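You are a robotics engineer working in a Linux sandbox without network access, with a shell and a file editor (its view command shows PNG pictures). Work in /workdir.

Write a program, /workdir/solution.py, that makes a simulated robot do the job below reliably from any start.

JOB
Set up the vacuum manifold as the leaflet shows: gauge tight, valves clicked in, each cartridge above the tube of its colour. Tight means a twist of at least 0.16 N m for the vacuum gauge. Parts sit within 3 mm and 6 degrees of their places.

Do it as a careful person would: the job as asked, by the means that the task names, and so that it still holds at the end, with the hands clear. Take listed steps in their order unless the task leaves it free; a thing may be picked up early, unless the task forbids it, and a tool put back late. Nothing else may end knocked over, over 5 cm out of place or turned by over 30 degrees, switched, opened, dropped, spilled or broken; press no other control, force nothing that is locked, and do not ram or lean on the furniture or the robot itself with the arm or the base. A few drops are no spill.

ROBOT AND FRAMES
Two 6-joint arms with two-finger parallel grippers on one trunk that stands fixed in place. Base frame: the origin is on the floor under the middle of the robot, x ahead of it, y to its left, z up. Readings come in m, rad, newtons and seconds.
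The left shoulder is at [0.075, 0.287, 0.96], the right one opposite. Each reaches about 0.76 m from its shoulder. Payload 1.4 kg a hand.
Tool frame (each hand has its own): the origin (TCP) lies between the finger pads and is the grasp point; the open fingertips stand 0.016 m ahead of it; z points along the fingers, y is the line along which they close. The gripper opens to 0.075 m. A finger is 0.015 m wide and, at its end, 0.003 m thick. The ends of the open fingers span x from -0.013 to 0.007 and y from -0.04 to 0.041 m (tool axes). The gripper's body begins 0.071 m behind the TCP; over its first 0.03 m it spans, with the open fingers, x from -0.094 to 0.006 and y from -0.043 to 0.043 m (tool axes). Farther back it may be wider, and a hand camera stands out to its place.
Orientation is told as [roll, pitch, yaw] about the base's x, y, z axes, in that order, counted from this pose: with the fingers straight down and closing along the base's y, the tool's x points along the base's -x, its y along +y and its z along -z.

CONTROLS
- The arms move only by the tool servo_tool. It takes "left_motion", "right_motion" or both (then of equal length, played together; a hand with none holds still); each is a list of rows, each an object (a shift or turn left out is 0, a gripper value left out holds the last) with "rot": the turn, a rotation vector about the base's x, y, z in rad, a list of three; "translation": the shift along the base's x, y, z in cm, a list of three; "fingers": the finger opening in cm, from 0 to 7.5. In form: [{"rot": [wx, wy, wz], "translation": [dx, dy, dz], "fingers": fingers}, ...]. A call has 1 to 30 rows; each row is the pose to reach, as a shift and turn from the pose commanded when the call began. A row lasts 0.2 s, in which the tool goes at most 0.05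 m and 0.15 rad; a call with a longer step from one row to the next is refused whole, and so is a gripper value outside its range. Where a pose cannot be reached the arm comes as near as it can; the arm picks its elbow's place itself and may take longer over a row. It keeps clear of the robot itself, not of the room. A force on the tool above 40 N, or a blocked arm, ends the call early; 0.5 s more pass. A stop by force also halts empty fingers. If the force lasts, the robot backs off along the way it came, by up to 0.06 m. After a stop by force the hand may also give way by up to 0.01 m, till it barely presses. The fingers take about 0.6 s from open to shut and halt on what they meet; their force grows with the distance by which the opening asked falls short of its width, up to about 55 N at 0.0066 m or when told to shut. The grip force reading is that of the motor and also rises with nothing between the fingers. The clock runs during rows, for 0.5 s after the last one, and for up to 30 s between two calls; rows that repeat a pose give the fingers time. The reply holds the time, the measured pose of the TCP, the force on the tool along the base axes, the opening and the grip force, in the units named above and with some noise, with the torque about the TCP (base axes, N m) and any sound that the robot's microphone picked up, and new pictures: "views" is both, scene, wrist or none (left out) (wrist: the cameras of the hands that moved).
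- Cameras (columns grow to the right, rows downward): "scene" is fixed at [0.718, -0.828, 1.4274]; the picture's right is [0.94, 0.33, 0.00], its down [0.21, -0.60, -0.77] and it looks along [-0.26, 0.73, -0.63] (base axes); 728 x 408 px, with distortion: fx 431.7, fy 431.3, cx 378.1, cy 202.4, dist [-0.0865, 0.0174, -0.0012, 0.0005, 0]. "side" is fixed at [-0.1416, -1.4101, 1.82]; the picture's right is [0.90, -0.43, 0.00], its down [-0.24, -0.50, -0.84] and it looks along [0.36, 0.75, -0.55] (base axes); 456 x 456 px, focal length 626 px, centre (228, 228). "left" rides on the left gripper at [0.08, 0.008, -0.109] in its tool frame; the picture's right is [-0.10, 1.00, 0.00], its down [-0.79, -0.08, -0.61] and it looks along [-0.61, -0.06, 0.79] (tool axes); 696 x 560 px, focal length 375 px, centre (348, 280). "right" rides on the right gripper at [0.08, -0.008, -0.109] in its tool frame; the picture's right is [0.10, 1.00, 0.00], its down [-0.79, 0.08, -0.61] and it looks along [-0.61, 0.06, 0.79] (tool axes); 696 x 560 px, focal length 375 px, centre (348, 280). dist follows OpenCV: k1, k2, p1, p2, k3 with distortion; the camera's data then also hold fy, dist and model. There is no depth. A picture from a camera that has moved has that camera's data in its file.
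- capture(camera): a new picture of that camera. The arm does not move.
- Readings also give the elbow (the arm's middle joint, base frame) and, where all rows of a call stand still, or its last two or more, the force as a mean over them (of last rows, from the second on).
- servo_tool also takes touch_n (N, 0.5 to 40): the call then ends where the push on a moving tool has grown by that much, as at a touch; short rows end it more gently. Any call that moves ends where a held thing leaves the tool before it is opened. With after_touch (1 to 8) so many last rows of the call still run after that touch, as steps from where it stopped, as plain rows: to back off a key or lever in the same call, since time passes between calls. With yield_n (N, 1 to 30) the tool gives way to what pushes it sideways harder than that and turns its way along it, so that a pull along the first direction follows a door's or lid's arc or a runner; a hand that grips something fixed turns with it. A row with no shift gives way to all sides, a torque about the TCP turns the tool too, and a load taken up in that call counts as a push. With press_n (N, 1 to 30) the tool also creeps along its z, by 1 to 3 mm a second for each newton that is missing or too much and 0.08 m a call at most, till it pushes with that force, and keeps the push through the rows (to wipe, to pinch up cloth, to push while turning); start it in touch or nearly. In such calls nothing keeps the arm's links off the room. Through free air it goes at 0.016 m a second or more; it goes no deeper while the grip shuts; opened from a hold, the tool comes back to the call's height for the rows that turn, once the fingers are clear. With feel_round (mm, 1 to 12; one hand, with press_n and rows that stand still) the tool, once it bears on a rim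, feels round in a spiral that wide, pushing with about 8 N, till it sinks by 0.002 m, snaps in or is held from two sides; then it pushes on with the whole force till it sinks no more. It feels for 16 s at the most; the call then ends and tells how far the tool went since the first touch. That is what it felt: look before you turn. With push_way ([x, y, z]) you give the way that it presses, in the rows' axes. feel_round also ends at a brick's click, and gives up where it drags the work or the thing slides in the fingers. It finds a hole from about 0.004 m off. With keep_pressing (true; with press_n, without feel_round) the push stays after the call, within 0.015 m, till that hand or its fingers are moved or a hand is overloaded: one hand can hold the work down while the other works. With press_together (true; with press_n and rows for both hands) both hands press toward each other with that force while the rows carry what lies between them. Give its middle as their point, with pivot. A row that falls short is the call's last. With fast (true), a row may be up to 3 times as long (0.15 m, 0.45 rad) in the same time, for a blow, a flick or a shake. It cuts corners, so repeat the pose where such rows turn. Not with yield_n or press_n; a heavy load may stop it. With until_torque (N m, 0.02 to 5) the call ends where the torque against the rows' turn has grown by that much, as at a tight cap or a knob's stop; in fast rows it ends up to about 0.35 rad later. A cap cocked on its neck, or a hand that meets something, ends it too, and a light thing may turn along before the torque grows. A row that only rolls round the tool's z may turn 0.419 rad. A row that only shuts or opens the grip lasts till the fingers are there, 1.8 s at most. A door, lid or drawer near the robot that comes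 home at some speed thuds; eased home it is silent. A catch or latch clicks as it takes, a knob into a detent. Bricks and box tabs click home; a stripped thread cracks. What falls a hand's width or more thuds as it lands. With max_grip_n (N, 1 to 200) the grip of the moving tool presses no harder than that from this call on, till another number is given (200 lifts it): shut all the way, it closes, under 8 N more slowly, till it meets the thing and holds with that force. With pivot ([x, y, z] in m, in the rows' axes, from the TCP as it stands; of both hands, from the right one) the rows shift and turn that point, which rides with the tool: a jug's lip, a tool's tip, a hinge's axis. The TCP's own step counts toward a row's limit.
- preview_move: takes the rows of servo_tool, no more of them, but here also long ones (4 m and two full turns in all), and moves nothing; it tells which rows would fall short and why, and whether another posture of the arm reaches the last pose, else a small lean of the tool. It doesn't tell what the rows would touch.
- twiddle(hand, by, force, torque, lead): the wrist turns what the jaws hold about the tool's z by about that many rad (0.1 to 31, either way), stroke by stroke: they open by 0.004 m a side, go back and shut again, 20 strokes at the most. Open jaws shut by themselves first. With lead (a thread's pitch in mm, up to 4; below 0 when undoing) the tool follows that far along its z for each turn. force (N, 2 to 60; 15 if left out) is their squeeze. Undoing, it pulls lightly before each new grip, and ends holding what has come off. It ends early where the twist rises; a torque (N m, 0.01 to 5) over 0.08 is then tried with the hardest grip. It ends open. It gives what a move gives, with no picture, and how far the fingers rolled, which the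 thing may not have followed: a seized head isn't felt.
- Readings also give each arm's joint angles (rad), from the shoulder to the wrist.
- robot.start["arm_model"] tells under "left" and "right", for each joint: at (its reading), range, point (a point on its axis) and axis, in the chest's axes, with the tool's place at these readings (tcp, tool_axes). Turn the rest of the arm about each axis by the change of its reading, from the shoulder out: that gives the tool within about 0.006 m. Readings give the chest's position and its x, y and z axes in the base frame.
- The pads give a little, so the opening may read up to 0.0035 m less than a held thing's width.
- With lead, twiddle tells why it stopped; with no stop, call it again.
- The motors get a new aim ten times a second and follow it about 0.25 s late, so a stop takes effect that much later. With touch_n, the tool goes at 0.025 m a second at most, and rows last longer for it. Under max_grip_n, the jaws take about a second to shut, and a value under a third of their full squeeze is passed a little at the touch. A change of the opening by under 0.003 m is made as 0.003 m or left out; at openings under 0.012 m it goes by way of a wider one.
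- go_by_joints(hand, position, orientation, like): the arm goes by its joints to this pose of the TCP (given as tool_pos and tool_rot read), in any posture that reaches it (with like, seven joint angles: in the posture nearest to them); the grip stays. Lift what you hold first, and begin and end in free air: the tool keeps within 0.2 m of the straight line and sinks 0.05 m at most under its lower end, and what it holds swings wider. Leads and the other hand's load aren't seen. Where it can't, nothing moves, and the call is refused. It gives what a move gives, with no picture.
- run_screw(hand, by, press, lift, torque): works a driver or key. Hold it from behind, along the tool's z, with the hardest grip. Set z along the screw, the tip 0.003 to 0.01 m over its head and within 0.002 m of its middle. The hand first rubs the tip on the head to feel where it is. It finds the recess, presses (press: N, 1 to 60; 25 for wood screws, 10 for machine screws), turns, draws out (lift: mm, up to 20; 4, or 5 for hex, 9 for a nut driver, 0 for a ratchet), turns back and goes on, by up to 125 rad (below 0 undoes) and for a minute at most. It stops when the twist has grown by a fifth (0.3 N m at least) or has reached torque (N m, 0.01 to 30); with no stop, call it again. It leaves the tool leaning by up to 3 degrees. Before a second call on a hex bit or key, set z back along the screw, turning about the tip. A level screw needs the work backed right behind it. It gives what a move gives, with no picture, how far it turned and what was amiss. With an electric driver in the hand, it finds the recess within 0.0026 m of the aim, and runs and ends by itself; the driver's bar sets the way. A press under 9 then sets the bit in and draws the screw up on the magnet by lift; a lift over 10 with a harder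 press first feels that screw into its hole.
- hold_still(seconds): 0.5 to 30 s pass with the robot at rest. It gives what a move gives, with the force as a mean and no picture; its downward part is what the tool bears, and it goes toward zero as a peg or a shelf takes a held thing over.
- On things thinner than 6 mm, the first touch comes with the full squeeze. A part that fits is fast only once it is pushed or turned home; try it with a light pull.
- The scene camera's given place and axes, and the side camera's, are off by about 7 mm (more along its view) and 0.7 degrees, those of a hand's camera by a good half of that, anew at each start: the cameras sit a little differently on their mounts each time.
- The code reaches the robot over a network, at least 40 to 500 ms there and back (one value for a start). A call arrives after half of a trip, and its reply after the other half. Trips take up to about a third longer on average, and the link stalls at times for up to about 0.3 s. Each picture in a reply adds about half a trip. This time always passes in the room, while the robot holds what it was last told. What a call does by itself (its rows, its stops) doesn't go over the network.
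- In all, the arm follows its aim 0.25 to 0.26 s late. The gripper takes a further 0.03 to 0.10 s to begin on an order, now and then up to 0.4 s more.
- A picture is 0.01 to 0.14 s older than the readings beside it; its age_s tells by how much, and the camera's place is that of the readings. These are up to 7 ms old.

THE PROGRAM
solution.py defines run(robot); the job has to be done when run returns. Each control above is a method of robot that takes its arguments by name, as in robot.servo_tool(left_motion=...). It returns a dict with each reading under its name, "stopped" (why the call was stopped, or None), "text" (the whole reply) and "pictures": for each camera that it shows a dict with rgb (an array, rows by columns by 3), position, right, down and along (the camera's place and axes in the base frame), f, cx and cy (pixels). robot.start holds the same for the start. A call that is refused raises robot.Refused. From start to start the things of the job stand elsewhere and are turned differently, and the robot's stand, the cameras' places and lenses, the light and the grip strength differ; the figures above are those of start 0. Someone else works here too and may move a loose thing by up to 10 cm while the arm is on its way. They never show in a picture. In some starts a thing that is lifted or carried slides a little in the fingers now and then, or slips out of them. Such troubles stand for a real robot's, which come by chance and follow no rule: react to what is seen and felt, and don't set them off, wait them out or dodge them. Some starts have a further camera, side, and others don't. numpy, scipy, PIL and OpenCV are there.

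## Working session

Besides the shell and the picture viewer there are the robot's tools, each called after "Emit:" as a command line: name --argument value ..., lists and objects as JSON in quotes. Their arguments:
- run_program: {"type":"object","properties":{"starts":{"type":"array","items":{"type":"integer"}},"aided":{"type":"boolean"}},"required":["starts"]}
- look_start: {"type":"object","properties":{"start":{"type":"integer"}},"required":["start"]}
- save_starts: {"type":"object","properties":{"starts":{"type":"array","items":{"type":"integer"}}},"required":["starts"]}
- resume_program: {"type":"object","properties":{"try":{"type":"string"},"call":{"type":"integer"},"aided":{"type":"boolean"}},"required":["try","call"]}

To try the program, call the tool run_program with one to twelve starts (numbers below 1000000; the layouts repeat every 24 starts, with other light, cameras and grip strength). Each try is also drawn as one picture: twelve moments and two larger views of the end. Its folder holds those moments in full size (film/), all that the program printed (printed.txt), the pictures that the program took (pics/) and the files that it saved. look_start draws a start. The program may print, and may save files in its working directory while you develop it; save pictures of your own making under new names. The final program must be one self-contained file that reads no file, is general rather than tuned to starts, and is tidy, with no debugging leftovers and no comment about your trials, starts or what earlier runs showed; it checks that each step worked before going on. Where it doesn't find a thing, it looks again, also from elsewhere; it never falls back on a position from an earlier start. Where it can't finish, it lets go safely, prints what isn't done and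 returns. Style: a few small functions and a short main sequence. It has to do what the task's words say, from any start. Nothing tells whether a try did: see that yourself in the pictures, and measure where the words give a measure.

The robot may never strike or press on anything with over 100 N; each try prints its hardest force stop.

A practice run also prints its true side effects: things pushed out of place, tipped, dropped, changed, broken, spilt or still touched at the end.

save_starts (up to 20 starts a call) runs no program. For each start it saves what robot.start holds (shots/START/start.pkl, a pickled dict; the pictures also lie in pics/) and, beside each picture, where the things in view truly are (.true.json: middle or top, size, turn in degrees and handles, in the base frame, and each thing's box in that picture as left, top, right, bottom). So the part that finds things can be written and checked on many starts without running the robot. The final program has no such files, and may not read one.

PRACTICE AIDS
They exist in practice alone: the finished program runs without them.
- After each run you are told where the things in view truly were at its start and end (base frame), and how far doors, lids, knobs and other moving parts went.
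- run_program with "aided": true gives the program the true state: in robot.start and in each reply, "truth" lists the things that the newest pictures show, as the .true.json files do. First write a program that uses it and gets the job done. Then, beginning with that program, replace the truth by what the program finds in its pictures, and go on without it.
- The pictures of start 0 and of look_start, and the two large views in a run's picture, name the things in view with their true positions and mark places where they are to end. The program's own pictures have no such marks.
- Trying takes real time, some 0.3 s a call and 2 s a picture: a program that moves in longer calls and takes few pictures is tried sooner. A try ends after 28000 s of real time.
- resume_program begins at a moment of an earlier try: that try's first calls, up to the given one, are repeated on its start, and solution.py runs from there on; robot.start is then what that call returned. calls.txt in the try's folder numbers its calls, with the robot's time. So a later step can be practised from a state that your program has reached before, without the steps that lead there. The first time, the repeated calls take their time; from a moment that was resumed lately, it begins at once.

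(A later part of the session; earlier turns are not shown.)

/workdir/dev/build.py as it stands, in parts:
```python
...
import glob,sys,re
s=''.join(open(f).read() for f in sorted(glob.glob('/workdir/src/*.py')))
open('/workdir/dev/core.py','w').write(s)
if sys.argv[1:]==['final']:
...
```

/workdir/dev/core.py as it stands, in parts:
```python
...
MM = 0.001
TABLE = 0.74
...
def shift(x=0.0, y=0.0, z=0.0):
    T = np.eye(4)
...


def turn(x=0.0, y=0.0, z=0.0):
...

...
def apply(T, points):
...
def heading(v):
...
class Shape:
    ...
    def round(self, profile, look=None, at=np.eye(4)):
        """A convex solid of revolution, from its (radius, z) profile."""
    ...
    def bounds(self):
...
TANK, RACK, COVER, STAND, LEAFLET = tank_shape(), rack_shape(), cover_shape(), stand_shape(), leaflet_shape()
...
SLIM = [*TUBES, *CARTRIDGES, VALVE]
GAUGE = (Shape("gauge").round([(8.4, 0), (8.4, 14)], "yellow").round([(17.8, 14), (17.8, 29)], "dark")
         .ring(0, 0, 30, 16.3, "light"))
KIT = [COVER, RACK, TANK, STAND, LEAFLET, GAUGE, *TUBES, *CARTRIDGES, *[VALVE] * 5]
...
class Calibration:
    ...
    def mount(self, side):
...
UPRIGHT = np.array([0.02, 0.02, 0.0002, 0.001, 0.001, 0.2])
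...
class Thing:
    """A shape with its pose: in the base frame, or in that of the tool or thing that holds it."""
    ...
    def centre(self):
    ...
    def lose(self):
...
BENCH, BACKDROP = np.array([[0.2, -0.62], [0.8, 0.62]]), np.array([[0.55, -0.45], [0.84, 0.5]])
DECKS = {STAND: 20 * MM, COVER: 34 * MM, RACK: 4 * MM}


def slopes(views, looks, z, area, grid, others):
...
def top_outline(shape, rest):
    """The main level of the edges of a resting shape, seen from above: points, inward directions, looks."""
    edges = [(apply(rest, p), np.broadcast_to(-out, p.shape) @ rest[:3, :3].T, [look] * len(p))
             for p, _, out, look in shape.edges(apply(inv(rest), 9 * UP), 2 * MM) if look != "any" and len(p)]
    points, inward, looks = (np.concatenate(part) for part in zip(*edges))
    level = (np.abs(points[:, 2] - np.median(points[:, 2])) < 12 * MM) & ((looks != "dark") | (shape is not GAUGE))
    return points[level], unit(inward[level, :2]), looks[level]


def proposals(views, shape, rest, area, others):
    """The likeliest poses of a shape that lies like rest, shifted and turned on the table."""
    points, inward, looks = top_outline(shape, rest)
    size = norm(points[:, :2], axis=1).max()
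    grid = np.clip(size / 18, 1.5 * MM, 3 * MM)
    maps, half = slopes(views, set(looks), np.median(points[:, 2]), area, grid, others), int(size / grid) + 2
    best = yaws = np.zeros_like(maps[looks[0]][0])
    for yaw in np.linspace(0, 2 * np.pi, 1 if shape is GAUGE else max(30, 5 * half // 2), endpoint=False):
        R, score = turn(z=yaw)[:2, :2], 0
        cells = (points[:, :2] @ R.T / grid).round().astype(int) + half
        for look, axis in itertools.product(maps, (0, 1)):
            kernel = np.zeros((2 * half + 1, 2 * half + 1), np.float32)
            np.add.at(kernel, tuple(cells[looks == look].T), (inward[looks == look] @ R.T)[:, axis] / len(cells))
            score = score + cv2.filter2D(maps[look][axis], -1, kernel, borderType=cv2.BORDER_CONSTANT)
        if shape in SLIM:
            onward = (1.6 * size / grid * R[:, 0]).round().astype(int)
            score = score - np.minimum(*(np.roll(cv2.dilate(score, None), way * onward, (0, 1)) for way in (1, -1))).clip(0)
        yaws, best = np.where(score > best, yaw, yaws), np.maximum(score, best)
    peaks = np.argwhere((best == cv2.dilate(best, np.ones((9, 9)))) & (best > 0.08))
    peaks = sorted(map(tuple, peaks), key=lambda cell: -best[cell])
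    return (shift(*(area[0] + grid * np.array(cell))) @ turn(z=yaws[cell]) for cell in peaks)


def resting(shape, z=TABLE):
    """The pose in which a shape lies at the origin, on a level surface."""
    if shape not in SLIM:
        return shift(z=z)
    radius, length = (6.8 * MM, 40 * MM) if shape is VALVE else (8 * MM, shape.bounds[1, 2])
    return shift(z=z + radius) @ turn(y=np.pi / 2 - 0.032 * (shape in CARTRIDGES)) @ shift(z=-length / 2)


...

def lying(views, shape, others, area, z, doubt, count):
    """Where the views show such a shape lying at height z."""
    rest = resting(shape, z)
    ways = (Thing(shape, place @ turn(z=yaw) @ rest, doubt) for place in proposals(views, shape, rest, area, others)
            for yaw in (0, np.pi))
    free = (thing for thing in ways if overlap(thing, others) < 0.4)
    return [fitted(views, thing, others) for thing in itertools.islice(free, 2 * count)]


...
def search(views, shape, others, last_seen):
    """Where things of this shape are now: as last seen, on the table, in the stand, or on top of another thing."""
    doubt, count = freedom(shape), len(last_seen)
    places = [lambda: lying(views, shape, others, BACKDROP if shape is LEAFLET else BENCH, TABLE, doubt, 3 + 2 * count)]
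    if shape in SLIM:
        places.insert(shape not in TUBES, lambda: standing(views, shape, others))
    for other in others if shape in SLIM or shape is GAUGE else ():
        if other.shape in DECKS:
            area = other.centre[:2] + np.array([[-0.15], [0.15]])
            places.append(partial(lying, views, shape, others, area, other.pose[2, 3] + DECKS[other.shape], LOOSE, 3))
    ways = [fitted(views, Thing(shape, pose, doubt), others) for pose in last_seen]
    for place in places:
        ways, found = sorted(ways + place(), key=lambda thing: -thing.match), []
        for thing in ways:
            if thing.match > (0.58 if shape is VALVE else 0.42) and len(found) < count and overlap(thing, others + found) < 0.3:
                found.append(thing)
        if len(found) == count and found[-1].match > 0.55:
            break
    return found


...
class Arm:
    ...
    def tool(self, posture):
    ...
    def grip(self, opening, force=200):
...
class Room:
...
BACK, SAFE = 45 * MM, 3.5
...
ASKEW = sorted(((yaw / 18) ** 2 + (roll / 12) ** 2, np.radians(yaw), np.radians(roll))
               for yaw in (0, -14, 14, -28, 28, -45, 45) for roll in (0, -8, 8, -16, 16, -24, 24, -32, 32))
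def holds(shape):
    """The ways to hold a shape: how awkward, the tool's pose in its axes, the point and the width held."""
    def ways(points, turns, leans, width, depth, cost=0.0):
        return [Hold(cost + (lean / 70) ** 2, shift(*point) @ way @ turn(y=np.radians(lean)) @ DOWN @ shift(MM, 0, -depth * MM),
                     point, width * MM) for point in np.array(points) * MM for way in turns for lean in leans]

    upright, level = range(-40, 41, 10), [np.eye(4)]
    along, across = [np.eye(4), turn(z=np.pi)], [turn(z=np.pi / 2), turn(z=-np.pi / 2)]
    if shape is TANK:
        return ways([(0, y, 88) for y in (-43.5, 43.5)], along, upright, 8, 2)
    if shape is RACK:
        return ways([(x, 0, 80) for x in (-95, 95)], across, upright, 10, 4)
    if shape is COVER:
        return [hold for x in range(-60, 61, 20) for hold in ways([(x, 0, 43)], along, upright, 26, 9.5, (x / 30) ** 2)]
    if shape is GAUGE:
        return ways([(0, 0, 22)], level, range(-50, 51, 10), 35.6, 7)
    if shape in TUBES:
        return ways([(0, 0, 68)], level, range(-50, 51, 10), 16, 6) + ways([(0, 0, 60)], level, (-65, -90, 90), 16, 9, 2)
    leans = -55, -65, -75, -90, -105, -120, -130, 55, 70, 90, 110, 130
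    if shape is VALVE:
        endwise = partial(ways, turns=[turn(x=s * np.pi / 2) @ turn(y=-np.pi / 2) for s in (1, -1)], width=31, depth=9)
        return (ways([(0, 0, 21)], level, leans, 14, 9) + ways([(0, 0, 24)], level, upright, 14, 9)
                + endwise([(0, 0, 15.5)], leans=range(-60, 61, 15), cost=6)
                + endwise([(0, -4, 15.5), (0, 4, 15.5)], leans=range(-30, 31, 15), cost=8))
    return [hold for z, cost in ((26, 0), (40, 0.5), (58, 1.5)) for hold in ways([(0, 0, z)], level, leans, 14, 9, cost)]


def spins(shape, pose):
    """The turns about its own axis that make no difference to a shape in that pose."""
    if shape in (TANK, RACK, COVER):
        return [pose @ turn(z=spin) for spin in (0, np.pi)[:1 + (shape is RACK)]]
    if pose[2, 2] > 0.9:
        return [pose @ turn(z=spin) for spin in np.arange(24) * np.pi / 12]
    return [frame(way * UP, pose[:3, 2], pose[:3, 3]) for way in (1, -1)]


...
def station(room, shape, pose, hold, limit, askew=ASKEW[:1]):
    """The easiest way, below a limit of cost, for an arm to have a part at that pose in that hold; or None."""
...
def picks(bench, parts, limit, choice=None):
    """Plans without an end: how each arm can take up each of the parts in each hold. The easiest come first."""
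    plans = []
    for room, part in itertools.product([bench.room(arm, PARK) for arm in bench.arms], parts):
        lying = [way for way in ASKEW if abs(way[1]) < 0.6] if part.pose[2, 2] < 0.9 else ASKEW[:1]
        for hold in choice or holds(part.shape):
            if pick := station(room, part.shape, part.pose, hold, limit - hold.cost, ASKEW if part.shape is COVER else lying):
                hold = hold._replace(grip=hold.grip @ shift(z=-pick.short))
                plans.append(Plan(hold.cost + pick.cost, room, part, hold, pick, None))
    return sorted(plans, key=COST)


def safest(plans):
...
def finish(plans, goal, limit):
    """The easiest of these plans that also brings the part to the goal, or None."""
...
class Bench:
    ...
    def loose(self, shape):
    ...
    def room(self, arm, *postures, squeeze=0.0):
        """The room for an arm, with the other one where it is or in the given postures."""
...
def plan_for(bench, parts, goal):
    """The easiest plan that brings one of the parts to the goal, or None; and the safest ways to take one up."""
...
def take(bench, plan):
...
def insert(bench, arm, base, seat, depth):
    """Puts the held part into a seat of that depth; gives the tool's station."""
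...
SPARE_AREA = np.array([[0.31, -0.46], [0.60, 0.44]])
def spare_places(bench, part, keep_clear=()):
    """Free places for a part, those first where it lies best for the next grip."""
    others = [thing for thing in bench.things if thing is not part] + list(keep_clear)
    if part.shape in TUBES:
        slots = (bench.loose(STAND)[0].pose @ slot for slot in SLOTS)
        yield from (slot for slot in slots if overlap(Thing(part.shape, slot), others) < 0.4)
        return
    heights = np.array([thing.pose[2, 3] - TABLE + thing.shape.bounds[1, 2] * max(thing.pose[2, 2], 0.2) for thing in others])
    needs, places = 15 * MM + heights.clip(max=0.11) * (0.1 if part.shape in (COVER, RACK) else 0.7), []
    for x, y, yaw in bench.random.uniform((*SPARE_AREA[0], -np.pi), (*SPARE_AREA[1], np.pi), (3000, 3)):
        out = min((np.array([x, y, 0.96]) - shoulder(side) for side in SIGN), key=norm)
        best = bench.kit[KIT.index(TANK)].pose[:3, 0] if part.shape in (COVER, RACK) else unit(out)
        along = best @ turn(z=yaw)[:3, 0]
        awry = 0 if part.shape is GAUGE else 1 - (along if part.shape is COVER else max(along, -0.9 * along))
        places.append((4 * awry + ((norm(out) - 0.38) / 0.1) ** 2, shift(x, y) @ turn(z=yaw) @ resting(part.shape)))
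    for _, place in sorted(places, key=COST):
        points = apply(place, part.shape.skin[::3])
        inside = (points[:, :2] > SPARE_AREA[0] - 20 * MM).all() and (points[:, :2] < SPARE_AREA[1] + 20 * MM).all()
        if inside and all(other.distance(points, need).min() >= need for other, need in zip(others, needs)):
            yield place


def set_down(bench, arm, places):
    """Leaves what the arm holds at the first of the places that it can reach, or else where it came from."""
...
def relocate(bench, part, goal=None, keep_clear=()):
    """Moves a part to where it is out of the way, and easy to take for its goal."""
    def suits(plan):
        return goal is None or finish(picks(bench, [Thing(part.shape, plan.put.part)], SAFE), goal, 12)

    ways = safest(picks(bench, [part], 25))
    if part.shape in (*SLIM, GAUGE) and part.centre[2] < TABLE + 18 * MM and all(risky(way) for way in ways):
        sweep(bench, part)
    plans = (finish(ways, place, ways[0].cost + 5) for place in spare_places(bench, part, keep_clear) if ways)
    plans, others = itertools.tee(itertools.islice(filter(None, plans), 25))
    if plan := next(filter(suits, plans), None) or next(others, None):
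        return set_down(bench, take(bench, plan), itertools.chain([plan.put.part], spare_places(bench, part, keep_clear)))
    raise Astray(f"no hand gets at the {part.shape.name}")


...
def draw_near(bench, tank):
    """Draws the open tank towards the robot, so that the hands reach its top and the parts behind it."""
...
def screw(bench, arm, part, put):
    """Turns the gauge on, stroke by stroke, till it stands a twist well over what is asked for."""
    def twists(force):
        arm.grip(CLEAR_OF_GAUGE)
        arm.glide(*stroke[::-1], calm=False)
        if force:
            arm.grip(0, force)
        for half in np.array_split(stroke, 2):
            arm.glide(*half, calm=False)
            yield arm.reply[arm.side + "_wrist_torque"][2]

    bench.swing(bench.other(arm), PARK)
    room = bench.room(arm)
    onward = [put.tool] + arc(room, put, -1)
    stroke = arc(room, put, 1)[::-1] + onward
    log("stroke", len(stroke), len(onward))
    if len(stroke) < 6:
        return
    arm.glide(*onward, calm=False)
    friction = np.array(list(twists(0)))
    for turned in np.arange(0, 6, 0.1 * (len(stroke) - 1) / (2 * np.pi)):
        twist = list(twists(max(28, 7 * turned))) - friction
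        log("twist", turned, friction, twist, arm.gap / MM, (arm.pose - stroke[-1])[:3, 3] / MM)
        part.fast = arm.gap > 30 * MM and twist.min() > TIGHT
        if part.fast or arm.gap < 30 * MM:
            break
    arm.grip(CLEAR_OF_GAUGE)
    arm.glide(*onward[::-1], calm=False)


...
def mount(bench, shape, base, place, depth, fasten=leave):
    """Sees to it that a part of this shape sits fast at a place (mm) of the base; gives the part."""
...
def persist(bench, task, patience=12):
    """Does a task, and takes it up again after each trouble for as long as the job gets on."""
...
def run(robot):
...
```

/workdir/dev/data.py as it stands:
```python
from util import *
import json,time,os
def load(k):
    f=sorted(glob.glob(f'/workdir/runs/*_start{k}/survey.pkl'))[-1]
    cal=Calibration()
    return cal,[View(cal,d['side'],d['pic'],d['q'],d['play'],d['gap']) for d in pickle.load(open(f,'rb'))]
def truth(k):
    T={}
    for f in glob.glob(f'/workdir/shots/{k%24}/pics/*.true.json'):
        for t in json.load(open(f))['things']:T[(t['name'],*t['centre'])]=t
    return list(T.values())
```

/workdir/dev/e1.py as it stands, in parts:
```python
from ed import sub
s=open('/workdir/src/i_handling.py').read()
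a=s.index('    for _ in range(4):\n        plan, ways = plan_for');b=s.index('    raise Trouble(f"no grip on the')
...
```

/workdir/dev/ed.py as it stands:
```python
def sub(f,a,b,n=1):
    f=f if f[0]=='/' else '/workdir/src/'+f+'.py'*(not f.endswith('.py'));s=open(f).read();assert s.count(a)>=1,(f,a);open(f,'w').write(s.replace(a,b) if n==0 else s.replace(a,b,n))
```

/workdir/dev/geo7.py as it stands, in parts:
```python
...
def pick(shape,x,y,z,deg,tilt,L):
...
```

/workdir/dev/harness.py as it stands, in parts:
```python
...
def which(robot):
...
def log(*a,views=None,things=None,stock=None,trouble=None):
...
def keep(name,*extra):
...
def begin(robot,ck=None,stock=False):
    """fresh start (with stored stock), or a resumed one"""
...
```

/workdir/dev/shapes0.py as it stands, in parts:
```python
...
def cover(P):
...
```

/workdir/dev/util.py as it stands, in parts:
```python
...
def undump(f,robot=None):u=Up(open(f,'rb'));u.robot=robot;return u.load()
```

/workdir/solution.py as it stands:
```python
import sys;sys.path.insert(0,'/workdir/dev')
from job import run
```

```bash
cd /workdir/dev; cat > /tmp/e.py <<'E'
import sys;sys.path.insert(0,'/workdir/dev')
from ed import sub
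import subprocess
def where(a):
    return subprocess.run(['grep','-lF',a.split('\n')[0],*__import__('glob').glob('/workdir/src/*.py')],capture_output=True,text=True).stdout.split()[0]
def s(a,b):sub(where(a),a,b)
s('DECKS = {STAND: 20 * MM, COVER: 34 * MM, RACK: 4 * MM}\n','DECKS = {STAND: 20 * MM, COVER: 34 * MM, RACK: 4 * MM}\nON_RIM, ON_RIM_AND_NUT, ON_DIAL = np.pi / 2, 0.98, np.pi\n')
s('''    level = (np.abs(points[:, 2] - np.median(points[:, 2])) < 12 * MM) & ((looks != "dark") | (shape is not GAUGE))
''','''    dial_up = shape is GAUGE and rest[2, 2] > 0.9
    level = (np.abs(points[:, 2] - np.median(points[:, 2])) < 12 * MM) & ((looks != "dark") | (not dial_up))
''')
s('''    for yaw in np.linspace(0, 2 * np.pi, 1 if shape is GAUGE else max(30, 5 * half // 2), endpoint=False):''',
'''    for yaw in np.linspace(0, 2 * np.pi, max(30, 5 * half // 2), endpoint=False):''')
s('''def resting(shape, z=TABLE):
    """The pose in which a shape lies at the origin, on a level surface."""
    if shape not in SLIM:
''','''def resting(shape, z=TABLE, tip=0.0):
    """The pose in which a shape lies at the origin, on a level surface; the gauge may have tipped over by an angle."""
    if tip:
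        pose = turn(y=tip) @ shift(*-shape.bounds.mean(0))
        return shift(z=z - apply(pose, shape.skin)[:, 2].min()) @ pose
    if shape not in SLIM:
''')
s('''def lying(views, shape, others, area, z, doubt, count):''','''def lying(views, shape, others, area, z, doubt, count, tip=0.0):''')
s('''    rest = resting(shape, z)
''','''    rest = resting(shape, z, tip)
''')
s('''    for other in others if shape in SLIM or shape is GAUGE else ():
''','''    if shape is GAUGE:
        places += [partial(lying, views, shape, others, BENCH, TABLE, doubt, 8, tip) for tip in (ON_RIM, ON_RIM_AND_NUT, ON_DIAL)]
    for other in others if shape in SLIM or shape is GAUGE else ():
''')
s('''        return ways([(0, 0, 22)], level, range(-50, 51, 10), 35.6, 7)
''','''        tipped = [s * lean for s in (1, -1) for lean in (65, 90, 115, 135, 155)]
        return ways([(0, 0, 22)], level, range(-50, 51, 10), 35.6, 7) + ways([(0, 0, 22)], level, tipped, 35.6, 7, 2)
''')
s('''    if pose[2, 2] > 0.9:
        return [pose @ turn(z=spin) for spin in np.arange(24) * np.pi / 12]
''','''    if pose[2, 2] > 0.9 or shape is GAUGE:
        return [spun for spin in np.arange(24) * np.pi / 12 if abs((spun := pose @ turn(z=spin))[2, 1]) < 0.55]
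''')
s('''if abs(way[1]) < 0.6] if part.pose[2, 2] < 0.9 else ASKEW[:1]''','''if abs(way[1]) < 0.6] if part.shape in SLIM and part.pose[2, 2] < 0.9 else ASKEW[:1]''')
s('''part.centre[2] < TABLE + 18 * MM and''','''part.centre[2] < TABLE + 20 * MM and''')
s('''    for x, y, yaw in bench.random.uniform((*SPARE_AREA[0], -np.pi)''','''    rest = resting(part.shape, tip=ON_RIM * (part.shape is GAUGE and part.pose[2, 2] < 0.9))
    for x, y, yaw in bench.random.uniform((*SPARE_AREA[0], -np.pi)''')
s('''shift(x, y) @ turn(z=yaw) @ resting(part.shape)))''','''shift(x, y) @ turn(z=yaw) @ rest))''')
s('''    if len(stroke) < 6:
''','''    if len(stroke) < 6 or put.tool[2, 2] > -0.55:
''')
E
python3 /tmp/e.py; python3 build.py; cat > gs2.py <<'E'
from data import *
from multiprocessing import Pool
def go(f):
    cv2.setNumThreads(1)
    b,V=undump(f);o=f[-22:]+'\n'
    others=[t for t in b.things if t.shape is not GAUGE]
    for tip in 0,ON_RIM,ON_RIM_AND_NUT,ON_DIAL:
        t0=time.process_time()
        W=lying(V,GAUGE,others,BENCH,TABLE,UPRIGHT,8,tip)
        o+=' tip %.2f %.1fs '%(tip,time.process_time()-t0)+' '.join('%d:%.2f(%d %d h%d n%d)'%(k,W[k].match,*W[k].centre[:2]*1000,np.degrees(heading(W[k].pose[:3,2])),W[k].seen) for k in np.argsort([-w.match for w in W])[:3])+'\n'
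    return o
for o in Pool(4).imap(go,sys.argv[1:]):print(o,end='')
E
nproc; OMP_NUM_THREADS=1 python3 gs2.py /workdir/runs/043_start66/sv*.pkl
```

```text
2
043_start66/sv0050.pkl
 tip 0.00 3.4s 8:0.26(209 -338 h-77 n120) 9:0.24(209 -338 h-80 n121) 7:0.23(578 -609 h-150 n334)
 tip 1.57 4.9s 0:0.31(730 147 h173 n203) 15:0.31(713 148 h172 n269) 14:0.30(712 149 h-14 n194)
 tip 0.98 6.2s 2:0.32(310 -562 h51 n94) 5:0.20(565 -600 h17 n279) 14:0.19(233 -336 h171 n138)
 tip 3.14 3.4s 1:0.24(564 -601 h92 n279) 11:0.24(694 127 h-167 n258) 10:0.23(694 127 h133 n257)
043_start66/sv0300.pkl
 tip 0.00 4.8s 6:0.24(383 50 h63 n172) 7:0.23(382 49 h127 n159) 4:0.22(380 18 h-29 n180)
 tip 1.57 7.0s 0:0.63(532 187 h130 n420) 8:0.25(263 -366 h142 n212) 15:0.24(438 -98 h63 n146)
 tip 0.98 8.4s 4:0.24(434 -560 h102 n252) 2:0.22(352 -554 h76 n281) 8:0.21(535 184 h129 n389)
 tip 3.14 5.0s 15:0.36(441 -90 h-134 n126) 14:0.35(441 -90 h105 n123) 10:0.25(512 -594 h0 n213)
043_start66/sv0344.pkl
 tip 0.00 3.9s 3:0.19(522 -612 h115 n121) 2:0.19(521 -612 h65 n122) 15:0.16(488 44 h-69 n195)
 tip 1.57 6.4s 0:0.71(532 188 h130 n464) 4:0.28(260 -365 h142 n255) 6:0.25(281 -364 h-40 n267)
 tip 0.98 7.7s 10:0.28(431 -557 h84 n188) 0:0.24(533 185 h127 n439) 12:0.23(353 -548 h-174 n195)
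 tip 3.14 4.8s 9:0.28(443 -89 h8 n174) 8:0.26(442 -90 h-40 n173) 14:0.24(433 -557 h138 n155)
043_start66/sv0392.pkl
 tip 0.00 4.5s 9:0.21(227 291 h-44 n112) 1:0.20(229 357 h-60 n99) 0:0.19(229 357 h-125 n98)
 tip 1.57 7.3s 0:0.69(533 187 h130 n431) 2:0.29(525 197 h-47 n385) 5:0.24(375 110 h-3 n154)
 tip 0.98 8.4s 2:0.36(534 187 h139 n400) 10:0.25(501 -593 h-32 n226) 4:0.25(353 -553 h77 n315)
 tip 3.14 4.8s 5:0.25(506 -597 h-45 n247) 6:0.25(535 187 h76 n367) 4:0.24(506 -597 h-47 n246)
043_start66/sv0442.pkl
 tip 0.00 5.3s 9:0.19(275 -543 h35 n179) 1:0.15(515 -605 h-174 n203) 0:0.14(516 -604 h-34 n205)
 tip 1.57 6.7s 0:0.76(532 188 h130 n346) 12:0.31(436 -80 h-91 n187) 4:0.30(523 199 h-50 n302)
 tip 0.98 8.4s 8:0.31(435 -560 h133 n265) 6:0.31(531 189 h124 n339) 10:0.23(276 -557 h57 n208)
 tip 3.14 5.2s 0:0.26(433 -555 h-113 n252) 1:0.25(433 -555 h-114 n253) 8:0.25(530 197 h-165 n313)
043_start66/sv0494.pkl
 tip 0.00 4.8s 0:0.17(351 -588 h170 n159) 3:0.17(515 -608 h129 n319) 2:0.17(516 -608 h29 n321)
 tip 1.57 7.4s 0:0.76(533 188 h130 n394) 2:0.34(273 -375 h-37 n386) 10:0.33(270 -355 h142 n270)
 tip 0.98 8.9s 12:0.32(350 -602 h83 n138) 14:0.25(274 -556 h72 n251) 4:0.25(535 187 h135 n376)
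 tip 3.14 4.8s 10:0.30(531 194 h-76 n332) 11:0.28(531 194 h-101 n335) 5:0.21(390 -107 h-34 n314)
043_start66/sv0543.pkl
 tip 0.00 4.4s 7:0.25(341 -594 h174 n92) 6:0.23(340 -595 h161 n92) 5:0.19(375 -564 h-178 n117)
 tip 1.57 7.7s 0:0.67(533 188 h130 n366) 10:0.25(261 -364 h141 n296) 12:0.25(274 -374 h-36 n331)
 tip 0.98 7.6s 10:0.36(531 190 h130 n348) 14:0.29(431 -532 h-112 n164) 0:0.28(348 -559 h84 n152)
 tip 3.14 4.5s 3:0.29(350 -555 h-176 n149) 2:0.29(351 -555 h-171 n151) 12:0.28(530 193 h-60 n311)
043_start66/sv0589.pkl
 tip 0.00 4.7s 3:0.25(383 60 h-35 n189) 2:0.23(383 59 h15 n194) 9:0.18(377 1 h-85 n273)
 tip 1.57 7.8s 0:0.75(532 188 h130 n464) 12:0.32(272 -377 h-36 n327) 2:0.31(523 198 h-49 n394)
 tip 0.98 7.5s 0:0.23(534 186 h130 n435) 10:0.23(353 -555 h114 n260) 12:0.20(520 195 h6 n435)
 tip 3.14 4.6s 13:0.28(535 184 h179 n421) 12:0.28(535 184 h140 n424) 5:0.27(510 -597 h176 n226)
043_start66/sv0641.pkl
 tip 0.00 4.7s 8:0.32(432 -93 h53 n87) 9:0.31(432 -93 h93 n85) 0:0.28(385 74 h-179 n207)
 tip 1.57 7.0s 0:0.76(533 188 h130 n411) 11:0.32(373 84 h-7 n240) 8:0.28(272 -376 h-37 n362)
 tip 0.98 8.2s 15:0.27(364 55 h10 n238) 14:0.25(368 132 h17 n288) 2:0.25(351 -556 h79 n378)
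 tip 3.14 4.9s 14:0.22(439 -94 h139 n74) 6:0.22(506 -596 h-77 n185) 15:0.22(439 -93 h31 n69)
043_start66/sv0689.pkl
 tip 0.00 3.6s 2:0.16(449 153 h-173 n138) 1:0.16(514 -600 h-17 n230) 11:0.15(429 154 h60 n167)
 tip 1.57 5.9s 0:0.66(532 189 h130 n373) 2:0.34(259 -367 h141 n134) 4:0.34(276 -369 h-37 n155)
 tip 0.98 6.8s 6:0.37(283 -555 h58 n87) 4:0.37(531 191 h137 n353) 13:0.22(283 -547 h84 n117)
 tip 3.14 4.7s 12:0.31(441 -89 h79 n176) 13:0.31(441 -89 h47 n181) 1:0.27(528 193 h-146 n329)
043_start66/sv0743.pkl
 tip 0.00 4.7s 11:0.29(385 66 h-98 n223) 10:0.28(385 66 h156 n231) 3:0.23(384 81 h3 n254)
 tip 1.57 6.2s 0:0.63(532 188 h130 n372) 12:0.30(259 -366 h142 n230) 14:0.30(271 -376 h-37 n264)
 tip 0.98 7.9s 4:0.29(532 188 h130 n351) 0:0.25(351 -552 h83 n289) 6:0.24(274 -554 h46 n161)
 tip 3.14 3.8s 6:0.26(438 -109 h-156 n117) 7:0.25(438 -109 h-129 n112) 9:0.23(512 -592 h-84 n270)
043_start66/sv0791.pkl
 tip 0.00 4.2s 2:0.24(382 55 h-108 n261) 3:0.24(382 55 h-42 n265) 15:0.21(457 80 h-114 n113)
 tip 1.57 6.5s 0:0.76(533 188 h130 n446) 9:0.30(377 139 h0 n292) 12:0.25(356 102 h-2 n354)
 tip 0.98 7.5s 4:0.31(534 188 h141 n430) 8:0.31(436 -115 h-139 n108) 6:0.29(265 -371 h-134 n142)
 tip 3.14 4.4s 14:0.26(528 194 h101 n389) 1:0.25(435 -117 h-62 n106) 4:0.25(509 -599 h65 n235)
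```

```bash
cd /workdir/dev; cat > gs3.py <<'E'
from data import *
b,V=undump('/workdir/runs/043_start66/sv0344.pkl')
g=b.kit[KIT.index(GAUGE)];cover=b.kit[0]
f=search(V,GAUGE,b.things,[g.pose])[0];print(f.match,f.centre)
goal=cover.pose@shift(.11,0,.042)
for tip,yaw in [(None,0),(ON_RIM,0),(ON_RIM,1.57),(ON_RIM,3.14),(ON_RIM,-1.57),(ON_RIM_AND_NUT,0),(ON_RIM_AND_NUT,3.14),(ON_RIM_AND_NUT,1.57),(ON_DIAL,0)]:
    g.lost=False;g.local=f.local if tip is None else shift(*f.centre[:2])@turn(z=yaw)@resting(GAUGE,tip=tip)
    t0=time.time();plan,ways=plan_for(b,[g],goal)
    lean=lambda p:round(np.degrees(np.arccos(-p.hold.grip[2,2])))
    print(tip,yaw,len(ways),[(lean(w),round(w.pick.cost,1)) for w in ways[:5]],plan and (plan.room.arm.side,round(plan.cost,1),lean(plan),plan.pick.tool[:3,2],plan.put.tool[:3,2]),round(time.time()-t0))
    if not plan:
        plans=(finish(ways, place, ways[0].cost + 5) for place in spare_places(b,g))
        for k,p in enumerate(itertools.islice(filter(None,plans),25)):
            if q:=finish(picks(b,[Thing(GAUGE,p.put.part)],SAFE),goal,12):print('   via',k,lean(p),p.put.part[:3,2:].T.ravel(),lean(q),round(q.cost,1),round(time.time()-t0));break
E
OMP_NUM_THREADS=1 python3 gs3.py
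cat > tip.py <<'E'
from harness import *
def run(robot):
    b=begin(robot,stock=True);k=which(robot);tip=(ON_RIM,ON_RIM_AND_NUT,ON_DIAL)[k%3];rng=np.random.default_rng(k)
    tank=b.loose(TANK)[0];todo=[ON_RIM]*(tip==ON_DIAL)+[tip]
    def first(b):
        mount(b,RACK,tank,(0,0,11),98);draw_near(b,tank);mount(b,COVER,tank,(0,0,83),26)
    def tipit(b):
        while todo:
            g=b.loose(GAUGE)[0];ways=safest(picks(b,[g],25))
            plan=next(filter(None,(finish(ways,shift(*p[:2,3])@turn(z=rng.uniform(0,6.3))@resting(GAUGE,tip=todo[0]),12) for p in spare_places(b,g))))
            set_down(b,take(b,plan),[plan.put.part]);log('TIPPED',todo.pop(0),g.centre,g.pose[:3,2])
        g.local=shift(*g.centre[:2])@resting(GAUGE);g.lose()
    def task(b):mount(b,GAUGE,b.kit[0],(110,0,42),8.5,screw)
    persist(b,first,4);keep('first');persist(b,tipit,3);persist(b,task,4);persist(b,park,2);log('END',b.kit[KIT.index(GAUGE)].fast)
E
python3 build.py tip; cat ../solution.py
```

```text
0.7054041723840644 [0.5326 0.1882 0.7579]
None 0 3 [(40, np.float64(0.2)), (50, np.float64(0.2)), (65, np.float64(0.2))] ('left', np.float64(2.0), 40, array([ 0.4966, -0.5832, -0.6428]), array([ 0.6322,  0.1192, -0.7656])) 0
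1.5707963267948966 0 2 [(115, np.float64(0.2)), (135, np.float64(1.9))] None 1
   via 2 115 [ 0.4337 -0.901   0.      0.4267  0.3777  0.7578] 65 3.4 1
1.5707963267948966 1.57 7 [(40, np.float64(0.7)), (50, np.float64(0.6)), (50, np.float64(0.7)), (65, np.float64(0.6)), (65, np.float64(0.7))] ('left', np.float64(1.4), 50, array([-0.0005, -0.6428, -0.766 ]), array([-0.0577, -0.7635, -0.6432])) 0
1.5707963267948966 3.14 2 [(50, np.float64(3.2)), (65, np.float64(1.0))] ('left', np.float64(5.2), 50, array([ 0.6425, -0.1993, -0.7399]), array([ 0.7533,  0.1419, -0.6422])) 1
1.5707963267948966 -1.57 5 [(90, np.float64(1.1)), (90, np.float64(1.1)), (115, np.float64(0.7)), (115, np.float64(0.7)), (135, np.float64(0.6))] None 1
   via 0 90 [ 0.1017 -0.9948  0.      0.4311  0.3886  0.7578] 65 3.4 2
0.98 0 2 [(65, np.float64(0.4)), (90, np.float64(0.3))] ('left', np.float64(3.4), 65, array([ 0.1366, -0.2346, -0.9624]), array([ 0.5907, -0.6874, -0.4226])) 0
0.98 3.14 2 [(50, np.float64(0.7)), (40, np.float64(2.8))] ('left', np.float64(2.7), 50, array([ 0.1214, -0.1985, -0.9726]), array([ 0.7533,  0.1419, -0.6422])) 1
0.98 1.57 11 [(20, np.float64(0.6)), (10, np.float64(0.7)), (20, np.float64(0.6)), (40, np.float64(0.5)), (30, np.float64(0.6))] ('left', np.float64(1.0), 30, array([-0.0004, -0.4407, -0.8976]), array([ 0.093 , -0.4909, -0.8662])) 0
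3.141592653589793 0 2 [(155, np.float64(0.1)), (155, np.float64(0.6))] None 1
import sys;sys.path.insert(0,'/workdir/dev')
from tip import run
```

```bash
cd /workdir/dev; python3 - <<'E'
from ed import sub
sub('g_grasp','(65, 90, 115, 135, 155)','(65, 90, 115, 130, 140)')
E
python3 build.py tip; cat > gs3.py <<'E'
from data import *
b,V=undump('/workdir/runs/043_start66/sv0344.pkl')
g=b.kit[KIT.index(GAUGE)];cover=b.kit[0]
goal=cover.pose@shift(.11,0,.042)
for xy in (.533,.188),(.45,.35),(.33,.3),(.55,.3),(.6,.1),(.53,.04):
    g.lost=False;g.local=shift(*xy)@resting(GAUGE,tip=ON_DIAL)
    t0=time.time();plan,ways=plan_for(b,[g],goal)
    lean=lambda p:round(np.degrees(np.arccos(-p.hold.grip[2,2])))
    print(xy,len(ways),[(lean(w),round(float(w.pick.cost),1)) for w in ways[:5]],plan and (plan.room.arm.side,round(plan.cost,1),lean(plan),plan.pick.tool[:3,2],plan.put.tool[:3,2]),round(time.time()-t0))
    if not plan and ways:
        plans=(finish(ways, place, ways[0].cost + 5) for place in spare_places(b,g))
        for k,p in enumerate(itertools.islice(filter(None,plans),25)):
            if q:=finish(picks(b,[Thing(GAUGE,p.put.part)],SAFE),goal,12):print('   via',k,lean(p),p.put.part[:3,2:].T.ravel(),lean(q),round(q.cost,1),round(time.time()-t0));break
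        else:print('   none suits',k)
E
OMP_NUM_THREADS=1 python3 gs3.py
```

```text
(0.533, 0.188) 1 [(140, 0.3)] None 1Traceback (most recent call last):
  File "/workdir/dev/gs3.py", line 14, in <module>
    else:print('   none suits',k)
                               ^
NameError: name 'k' is not defined. Did you mean: 'Pk'?
```

```bash
cd /workdir/dev; cat > gs4.py <<'E'
from data import *
b,V=undump('/workdir/runs/043_start66/sv0344.pkl')
g=b.kit[KIT.index(GAUGE)];g.lost=True
room=b.room(b.arms[0],PARK)
mk=lambda lean:Hold(0,shift(0,0,.022)@turn(y=np.radians(lean))@DOWN@shift(MM,0,-7*MM),np.array([0,0,.022]),.0356)
for lean in 120,125,130,135,140,-120,-125,-130,-135,-140:
    h=mk(lean);o=[]
    for xy in (.533,.188),(.45,.35),(.33,.3):
        s=station(room,GAUGE,shift(*xy)@resting(GAUGE,tip=ON_DIAL),h,50)
        t=min((station(room,GAUGE,shift(*xy)@turn(z=y)@resting(GAUGE,tip=ON_RIM),h,50) or (99,))[0] for y in np.arange(8)*np.pi/4)
        o.append('%s/%.1f'%(s and round(s.cost,1),t))
    print(lean,o)
E
OMP_NUM_THREADS=1 python3 gs4.py
```

```text
120 ['None/0.6', 'None/0.3', 'None/0.3']
125 ['None/0.6', 'None/0.3', 'None/0.3']
130 ['None/0.7', 'None/0.7', 'None/0.3']
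135 ['None/99.0', 'None/99.0', 'None/99.0']
140 ['0.3/99.0', '0.3/99.0', '0.6/99.0']
-120 ['None/0.1', 'None/0.1', 'None/0.5']
-125 ['None/0.1', 'None/0.1', 'None/0.3']
-130 ['None/0.1', 'None/0.2', 'None/0.4']
-135 ['None/0.2', 'None/0.2', 'None/0.4']
-140 ['None/0.2', 'None/0.3', 'None/0.4']
```

```bash
cd /workdir/dev; sed -i 's/for lean in 120.*/for lean in 132,137,145,-142,-145,-148,-150,-155:/' gs4.py; OMP_NUM_THREADS=1 python3 gs4.py; sed -i 's/tip=ON_RIM)/tip=ON_RIM+.2)/; s/for lean in 132.*/for lean in 140,-145,-150,-155:/' gs4.py;  OMP_NUM_THREADS=1 python3 gs4.py
```

```text
132 ['None/0.7', 'None/0.9', 'None/0.3']
137 ['None/99.0', 'None/99.0', 'None/99.0']
145 ['0.2/99.0', '0.2/99.0', '0.5/99.0']
-142 ['0.6/0.2', '0.4/0.3', '0.4/0.5']
-145 ['0.6/0.2', '0.5/0.3', '0.4/99.0']
-148 ['0.6/99.0', '0.4/99.0', '0.4/99.0']
-150 ['0.6/99.0', '0.4/99.0', '0.3/99.0']
-155 ['0.6/99.0', '0.4/99.0', '0.4/99.0']
140 ['0.3/0.7', '0.3/0.3', '0.6/0.4']
-145 ['0.6/0.2', '0.5/0.2', '0.4/0.4']
-150 ['0.6/0.2', '0.4/0.3', '0.3/2.0']
-155 ['0.6/0.2', '0.4/0.3', '0.4/4.5']
```

```bash
cd /workdir/dev; python3 - <<'E'
from ed import sub
sub('g_grasp','(65, 90, 115, 130, 140)','(65, 90, 115, 130, 143)')
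sub('i_handling','''    rest = resting(part.shape, tip=ON_RIM * (part.shape is GAUGE and part.pose[2, 2] < 0.9))
''','''    tipped = part.shape is GAUGE and part.pose[2, 2] < 0.9
    rest = resting(part.shape, tip=tipped * (ON_RIM + 0.2 * (part.pose[2, 2] < -0.9)))
''')
sub('i_handling','''    """Free places for a part, those first where it lies best for the next grip."""''','''    """Free places for a part, those first where it lies best for the next grip. A tipped gauge goes onto its rim."""''')
E
python3 build.py tip; OMP_NUM_THREADS=1 python3 gs3.py
```

```text
(0.533, 0.188) 2 [(143, 0.3), (143, 0.6)] None 1
   via 5 143 [-0.38    0.9034 -0.1987  0.4387  0.3416  0.7632] 50 2.7 2
(0.45, 0.35) 2 [(143, 0.2), (143, 0.4)] None 0
   via 4 143 [-0.0169  0.9799 -0.1987  0.438   0.3454  0.7632] 65 3.6 1
(0.33, 0.3) 2 [(143, 0.4), (143, 0.6)] None 1
   via 1 143 [-0.3067  0.9308 -0.1987  0.4215  0.4171  0.7632] 65 3.3 1
(0.55, 0.3) 2 [(143, 0.1), (143, 0.6)] None 0
   via 8 143 [-0.3523  0.9145 -0.1987  0.4433  0.3516  0.7632] 50 2.9 2
(0.6, 0.1) 1 [(143, 0.4)] None 1
   via 1 143 [ 0.2876 -0.9369 -0.1987  0.4283  0.3956  0.7632] 65 3.5 1
(0.53, 0.04) 2 [(143, 0.5), (143, 2.1)] None 1
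   via 0 143 [ 0.288  -0.9368 -0.1987  0.4237  0.4086  0.7632] 65 3.4 1
```

Emit:
run_program --starts '[18,4,5,3]'

```text
start 18: the program ran to its end; ended at 723 s after 257 calls; force stops 0; side effects: none; picture: runs/044_start18/film.png
truly, at the start (base frame, m): collection rack middle [0.333, 0.11, 0.786], turned 84.0 degrees; manifold cover middle [0.477, 0.41, 0.765], turned 57.0 degrees; collection tube middle [0.445, -0.29, 0.783], turned -90.0 degrees; sorbent cartridge middle [0.59, -0.097, 0.748], turned 88.0 degrees; collection tube middle [0.445, -0.17, 0.783], turned -90.0 degrees; sorbent cartridge middle [0.303, -0.36, 0.748], turned 145.0 degrees; collection tube middle [0.445, -0.33, 0.783], turned -90.0 degrees; sorbent cartridge middle [0.339, -0.21, 0.748], turned -169.0 degrees; collection tube middle [0.445, -0.21, 0.783], turned -90.0 degrees; sorbent cartridge middle [0.535, -0.325, 0.748], turned 178.0 degrees; collection tube middle [0.445, -0.25, 0.783], turned -90.0 degrees; sorbent cartridge middle [0.56, -0.399, 0.748], turned -117.0 degrees; vacuum gauge middle [0.588, 0.165, 0.755], turned 146.0 degrees; flow valve middle [0.383, -0.118, 0.747], turned -99.0 degrees; flow valve middle [0.353, -0.155, 0.747], turned -11.0 degrees; flow valve middle [0.56, -0.138, 0.747], turned -129.0 degrees
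truly, at the end (base frame, m): collection rack middle [0.429, 0.047, 0.797], turned 89.0 degrees; manifold cover middle [0.43, 0.047, 0.848], turned -92.0 degrees; collection tube middle [0.445, -0.29, 0.783], turned -90.0 degrees; sorbent cartridge middle [0.59, -0.097, 0.748], turned 88.0 degrees; collection tube middle [0.445, -0.17, 0.783], turned -90.0 degrees; sorbent cartridge middle [0.303, -0.36, 0.748], turned 145.0 degrees; collection tube middle [0.445, -0.33, 0.783], turned -90.0 degrees; sorbent cartridge middle [0.339, -0.21, 0.748], turned -169.0 degrees; collection tube middle [0.445, -0.21, 0.783], turned -90.0 degrees; sorbent cartridge middle [0.535, -0.325, 0.748], turned 178.0 degrees; collection tube middle [0.445, -0.25, 0.783], turned -90.0 degrees; sorbent cartridge middle [0.56, -0.399, 0.748], turned -117.0 degrees; vacuum gauge middle [0.427, -0.063, 0.879], turned -110.0 degrees; flow valve middle [0.438, -0.426, 0.747], turned 75.0 degrees; flow valve middle [0.353, -0.155, 0.747], turned -11.0 degrees; flow valve middle [0.56, -0.138, 0.747], turned -129.0 degrees
task: no gauge is to be seen

start 4: the program ran to its end; ended at 715 s after 239 calls; force stops 0; side effects: none; picture: runs/044_start4/film.png
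truly, at the start (base frame, m): collection rack middle [0.355, 0.193, 0.786], turned 98.0 degrees; manifold cover middle [0.497, 0.42, 0.765], turned 171.0 degrees; collection tube middle [0.495, -0.24, 0.783], turned -90.0 degrees; sorbent cartridge middle [0.586, 0.142, 0.748], turned 149.0 degrees; collection tube middle [0.495, -0.12, 0.783], turned -90.0 degrees; sorbent cartridge middle [0.35, -0.11, 0.748], turned -88.0 degrees; collection tube middle [0.495, -0.28, 0.783], turned -90.0 degrees; sorbent cartridge middle [0.342, -0.226, 0.748], turned -52.0 degrees; collection tube middle [0.495, -0.16, 0.783], turned -90.0 degrees; sorbent cartridge middle [0.614, -0.213, 0.748], turned -101.0 degrees; collection tube middle [0.495, -0.2, 0.783], turned -90.0 degrees; sorbent cartridge middle [0.386, -0.178, 0.748], turned -176.0 degrees; vacuum gauge middle [0.563, 0.279, 0.755], turned 29.0 degrees; flow valve middle [0.506, -0.335, 0.747], turned -32.0 degrees; flow valve middle [0.344, -0.147, 0.747], turned 24.0 degrees; flow valve middle [0.557, -0.341, 0.747], turned 69.0 degrees
truly, at the end (base frame, m): collection rack middle [0.438, 0.104, 0.797], turned 91.0 degrees; manifold cover middle [0.439, 0.104, 0.848], turned -90.0 degrees; collection tube middle [0.495, -0.24, 0.783], turned -90.0 degrees; sorbent cartridge middle [0.586, 0.142, 0.748], turned 149.0 degrees; collection tube middle [0.495, -0.12, 0.783], turned -90.0 degrees; sorbent cartridge middle [0.35, -0.11, 0.748], turned -88.0 degrees; collection tube middle [0.495, -0.28, 0.783], turned -90.0 degrees; sorbent cartridge middle [0.342, -0.226, 0.748], turned -52.0 degrees; collection tube middle [0.495, -0.16, 0.783], turned -90.0 degrees; sorbent cartridge middle [0.614, -0.213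, 0.748], turned -101.0 degrees; collection tube middle [0.495, -0.2, 0.783], turned -90.0 degrees; sorbent cartridge middle [0.386, -0.178, 0.748], turned -176.0 degrees; vacuum gauge middle [0.44, -0.006, 0.879], turned -14.0 degrees; flow valve middle [0.506, -0.335, 0.747], turned -32.0 degrees; flow valve middle [0.344, -0.147, 0.747], turned 24.0 degrees; flow valve middle [0.557, -0.341, 0.747], turned 69.0 degrees
task: no gauge is to be seen

start 5: the program crashed; ended at 296 s after 115 calls; force stops 0; side effects: none; picture: runs/044_start5/film.png
truly, at the start (base frame, m): collection rack middle [0.424, 0.077, 0.786], turned -84.0 degrees; manifold cover middle [0.588, 0.303, 0.765], turned -75.0 degrees; collection tube middle [0.545, -0.34, 0.783], turned -90.0 degrees; sorbent cartridge middle [0.362, -0.043, 0.748], turned -20.0 degrees; collection tube middle [0.545, -0.22, 0.783], turned -90.0 degrees; sorbent cartridge middle [0.454, -0.217, 0.748], turned -16.0 degrees; collection tube middle [0.545, -0.38, 0.783], turned -90.0 degrees; sorbent cartridge middle [0.584, -0.422, 0.748], turned 102.0 degrees; collection tube middle [0.545, -0.26, 0.783], turned -90.0 degrees; sorbent cartridge middle [0.641, 0.086, 0.748], turned -170.0 degrees; collection tube middle [0.545, -0.3, 0.783], turned -90.0 degrees; sorbent cartridge middle [0.545, -0.469, 0.748], turned 112.0 degrees; vacuum gauge middle [0.462, 0.271, 0.755], turned -162.0 degrees; flow valve middle [0.696, -0.118, 0.747], turned 72.0 degrees; flow valve middle [0.641, -0.26, 0.747], turned 144.0 degrees; flow valve middle [0.41, -0.315, 0.747], turned 152.0 degrees
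truly, at the end (base frame, m): collection rack middle [0.424, -0.001, 0.797], turned -91.0 degrees; manifold cover middle [0.423, -0.002, 0.848], turned -92.0 degrees; collection tube middle [0.545, -0.34, 0.783], turned -90.0 degrees; sorbent cartridge middle [0.424, -0.436, 0.748], turned -112.0 degrees; collection tube middle [0.545, -0.22, 0.783], turned -90.0 degrees; sorbent cartridge middle [0.454, -0.217, 0.748], turned -16.0 degrees; collection tube middle [0.545, -0.38, 0.783], turned -90.0 degrees; sorbent cartridge middle [0.584, -0.422, 0.748], turned 102.0 degrees; collection tube middle [0.545, -0.26, 0.783], turned -90.0 degrees; sorbent cartridge middle [0.641, 0.086, 0.748], turned -170.0 degrees; collection tube middle [0.545, -0.3, 0.783], turned -90.0 degrees; sorbent cartridge middle [0.545, -0.469, 0.748], turned 112.0 degrees; vacuum gauge middle [0.444, 0.283, 0.758], turned 98.0 degrees; flow valve middle [0.696, -0.118, 0.747], turned 72.0 degrees; flow valve middle [0.641, -0.26, 0.747], turned 144.0 degrees; flow valve middle [0.41, -0.315, 0.747], turned 152.0 degrees
Traceback (most recent call last):
  File "/workdir/dev/tip.py", line 14, in run
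    persist(b,first,4);keep('first');persist(b,tipit,3);persist(b,task,4);persist(b,park,2);log('END',b.kit[KIT.index(GAUGE)].fast)
                                     ~~~~~~~^^^^^^^^^^^
  File "/workdir/dev/core.py", line 2000, in persist
    return task(bench)
  File "/workdir/dev/tip.py", line 10, in tipit
    plan=next(filter(None,(finish(ways,shift(*p[:2,3])@turn(z=rng.uniform(0,6.3))@resting(GAUGE,tip=todo[0]),12) for p in spare_places(b,g))))
StopIteration

start 3: the program ran to its end; ended at 658 s after 236 calls; force stops 0; side effects: none; picture: runs/044_start3/film.png
truly, at the start (base frame, m): collection rack middle [0.396, 0.06, 0.786], turned -85.0 degrees; manifold cover middle [0.504, 0.416, 0.765], turned -170.0 degrees; collection tube middle [0.525, -0.296, 0.783], turned -92.0 degrees; sorbent cartridge middle [0.643, -0.268, 0.748], turned 128.0 degrees; collection tube middle [0.53, -0.176, 0.783], turned -92.0 degrees; sorbent cartridge middle [0.637, -0.161, 0.748], turned -18.0 degrees; collection tube middle [0.524, -0.336, 0.783], turned -92.0 degrees; sorbent cartridge middle [0.618, -0.367, 0.748], turned 159.0 degrees; collection tube middle [0.528, -0.216, 0.783], turned -92.0 degrees; sorbent cartridge middle [0.439, -0.308, 0.748], turned -172.0 degrees; collection tube middle [0.527, -0.256, 0.783], turned -92.0 degrees; sorbent cartridge middle [0.375, -0.16, 0.748], turned 98.0 degrees; vacuum gauge middle [0.611, 0.156, 0.755], turned 85.0 degrees; flow valve middle [0.613, -0.005, 0.747], turned 4.0 degrees; flow valve middle [0.542, -0.429, 0.747], turned -69.0 degrees; flow valve middle [0.307, 0.002, 0.747], turned -164.0 degrees
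truly, at the end (base frame, m): collection rack middle [0.418, 0.051, 0.797], turned -89.0 degrees; manifold cover middle [0.418, 0.053, 0.848], turned -89.0 degrees; collection tube middle [0.525, -0.296, 0.783], turned -92.0 degrees; sorbent cartridge middle [0.643, -0.268, 0.748], turned 128.0 degrees; collection tube middle [0.53, -0.176, 0.783], turned -92.0 degrees; sorbent cartridge middle [0.637, -0.161, 0.748], turned -18.0 degrees; collection tube middle [0.524, -0.336, 0.783], turned -92.0 degrees; sorbent cartridge middle [0.618, -0.367, 0.748], turned 159.0 degrees; collection tube middle [0.528, -0.216, 0.783], turned -92.0 degrees; sorbent cartridge middle [0.439, -0.308, 0.748], turned -172.0 degrees; collection tube middle [0.527, -0.256, 0.783], turned -92.0 degrees; sorbent cartridge middle [0.375, -0.16, 0.748], turned 98.0 degrees; vacuum gauge middle [0.42, -0.057, 0.879], turned 58.0 degrees; flow valve middle [0.613, -0.005, 0.747], turned 4.0 degrees; flow valve middle [0.542, -0.429, 0.747], turned -69.0 degrees; flow valve middle [0.307, 0.002, 0.747], turned -164.0 degrees
task: no gauge is to be seen
```

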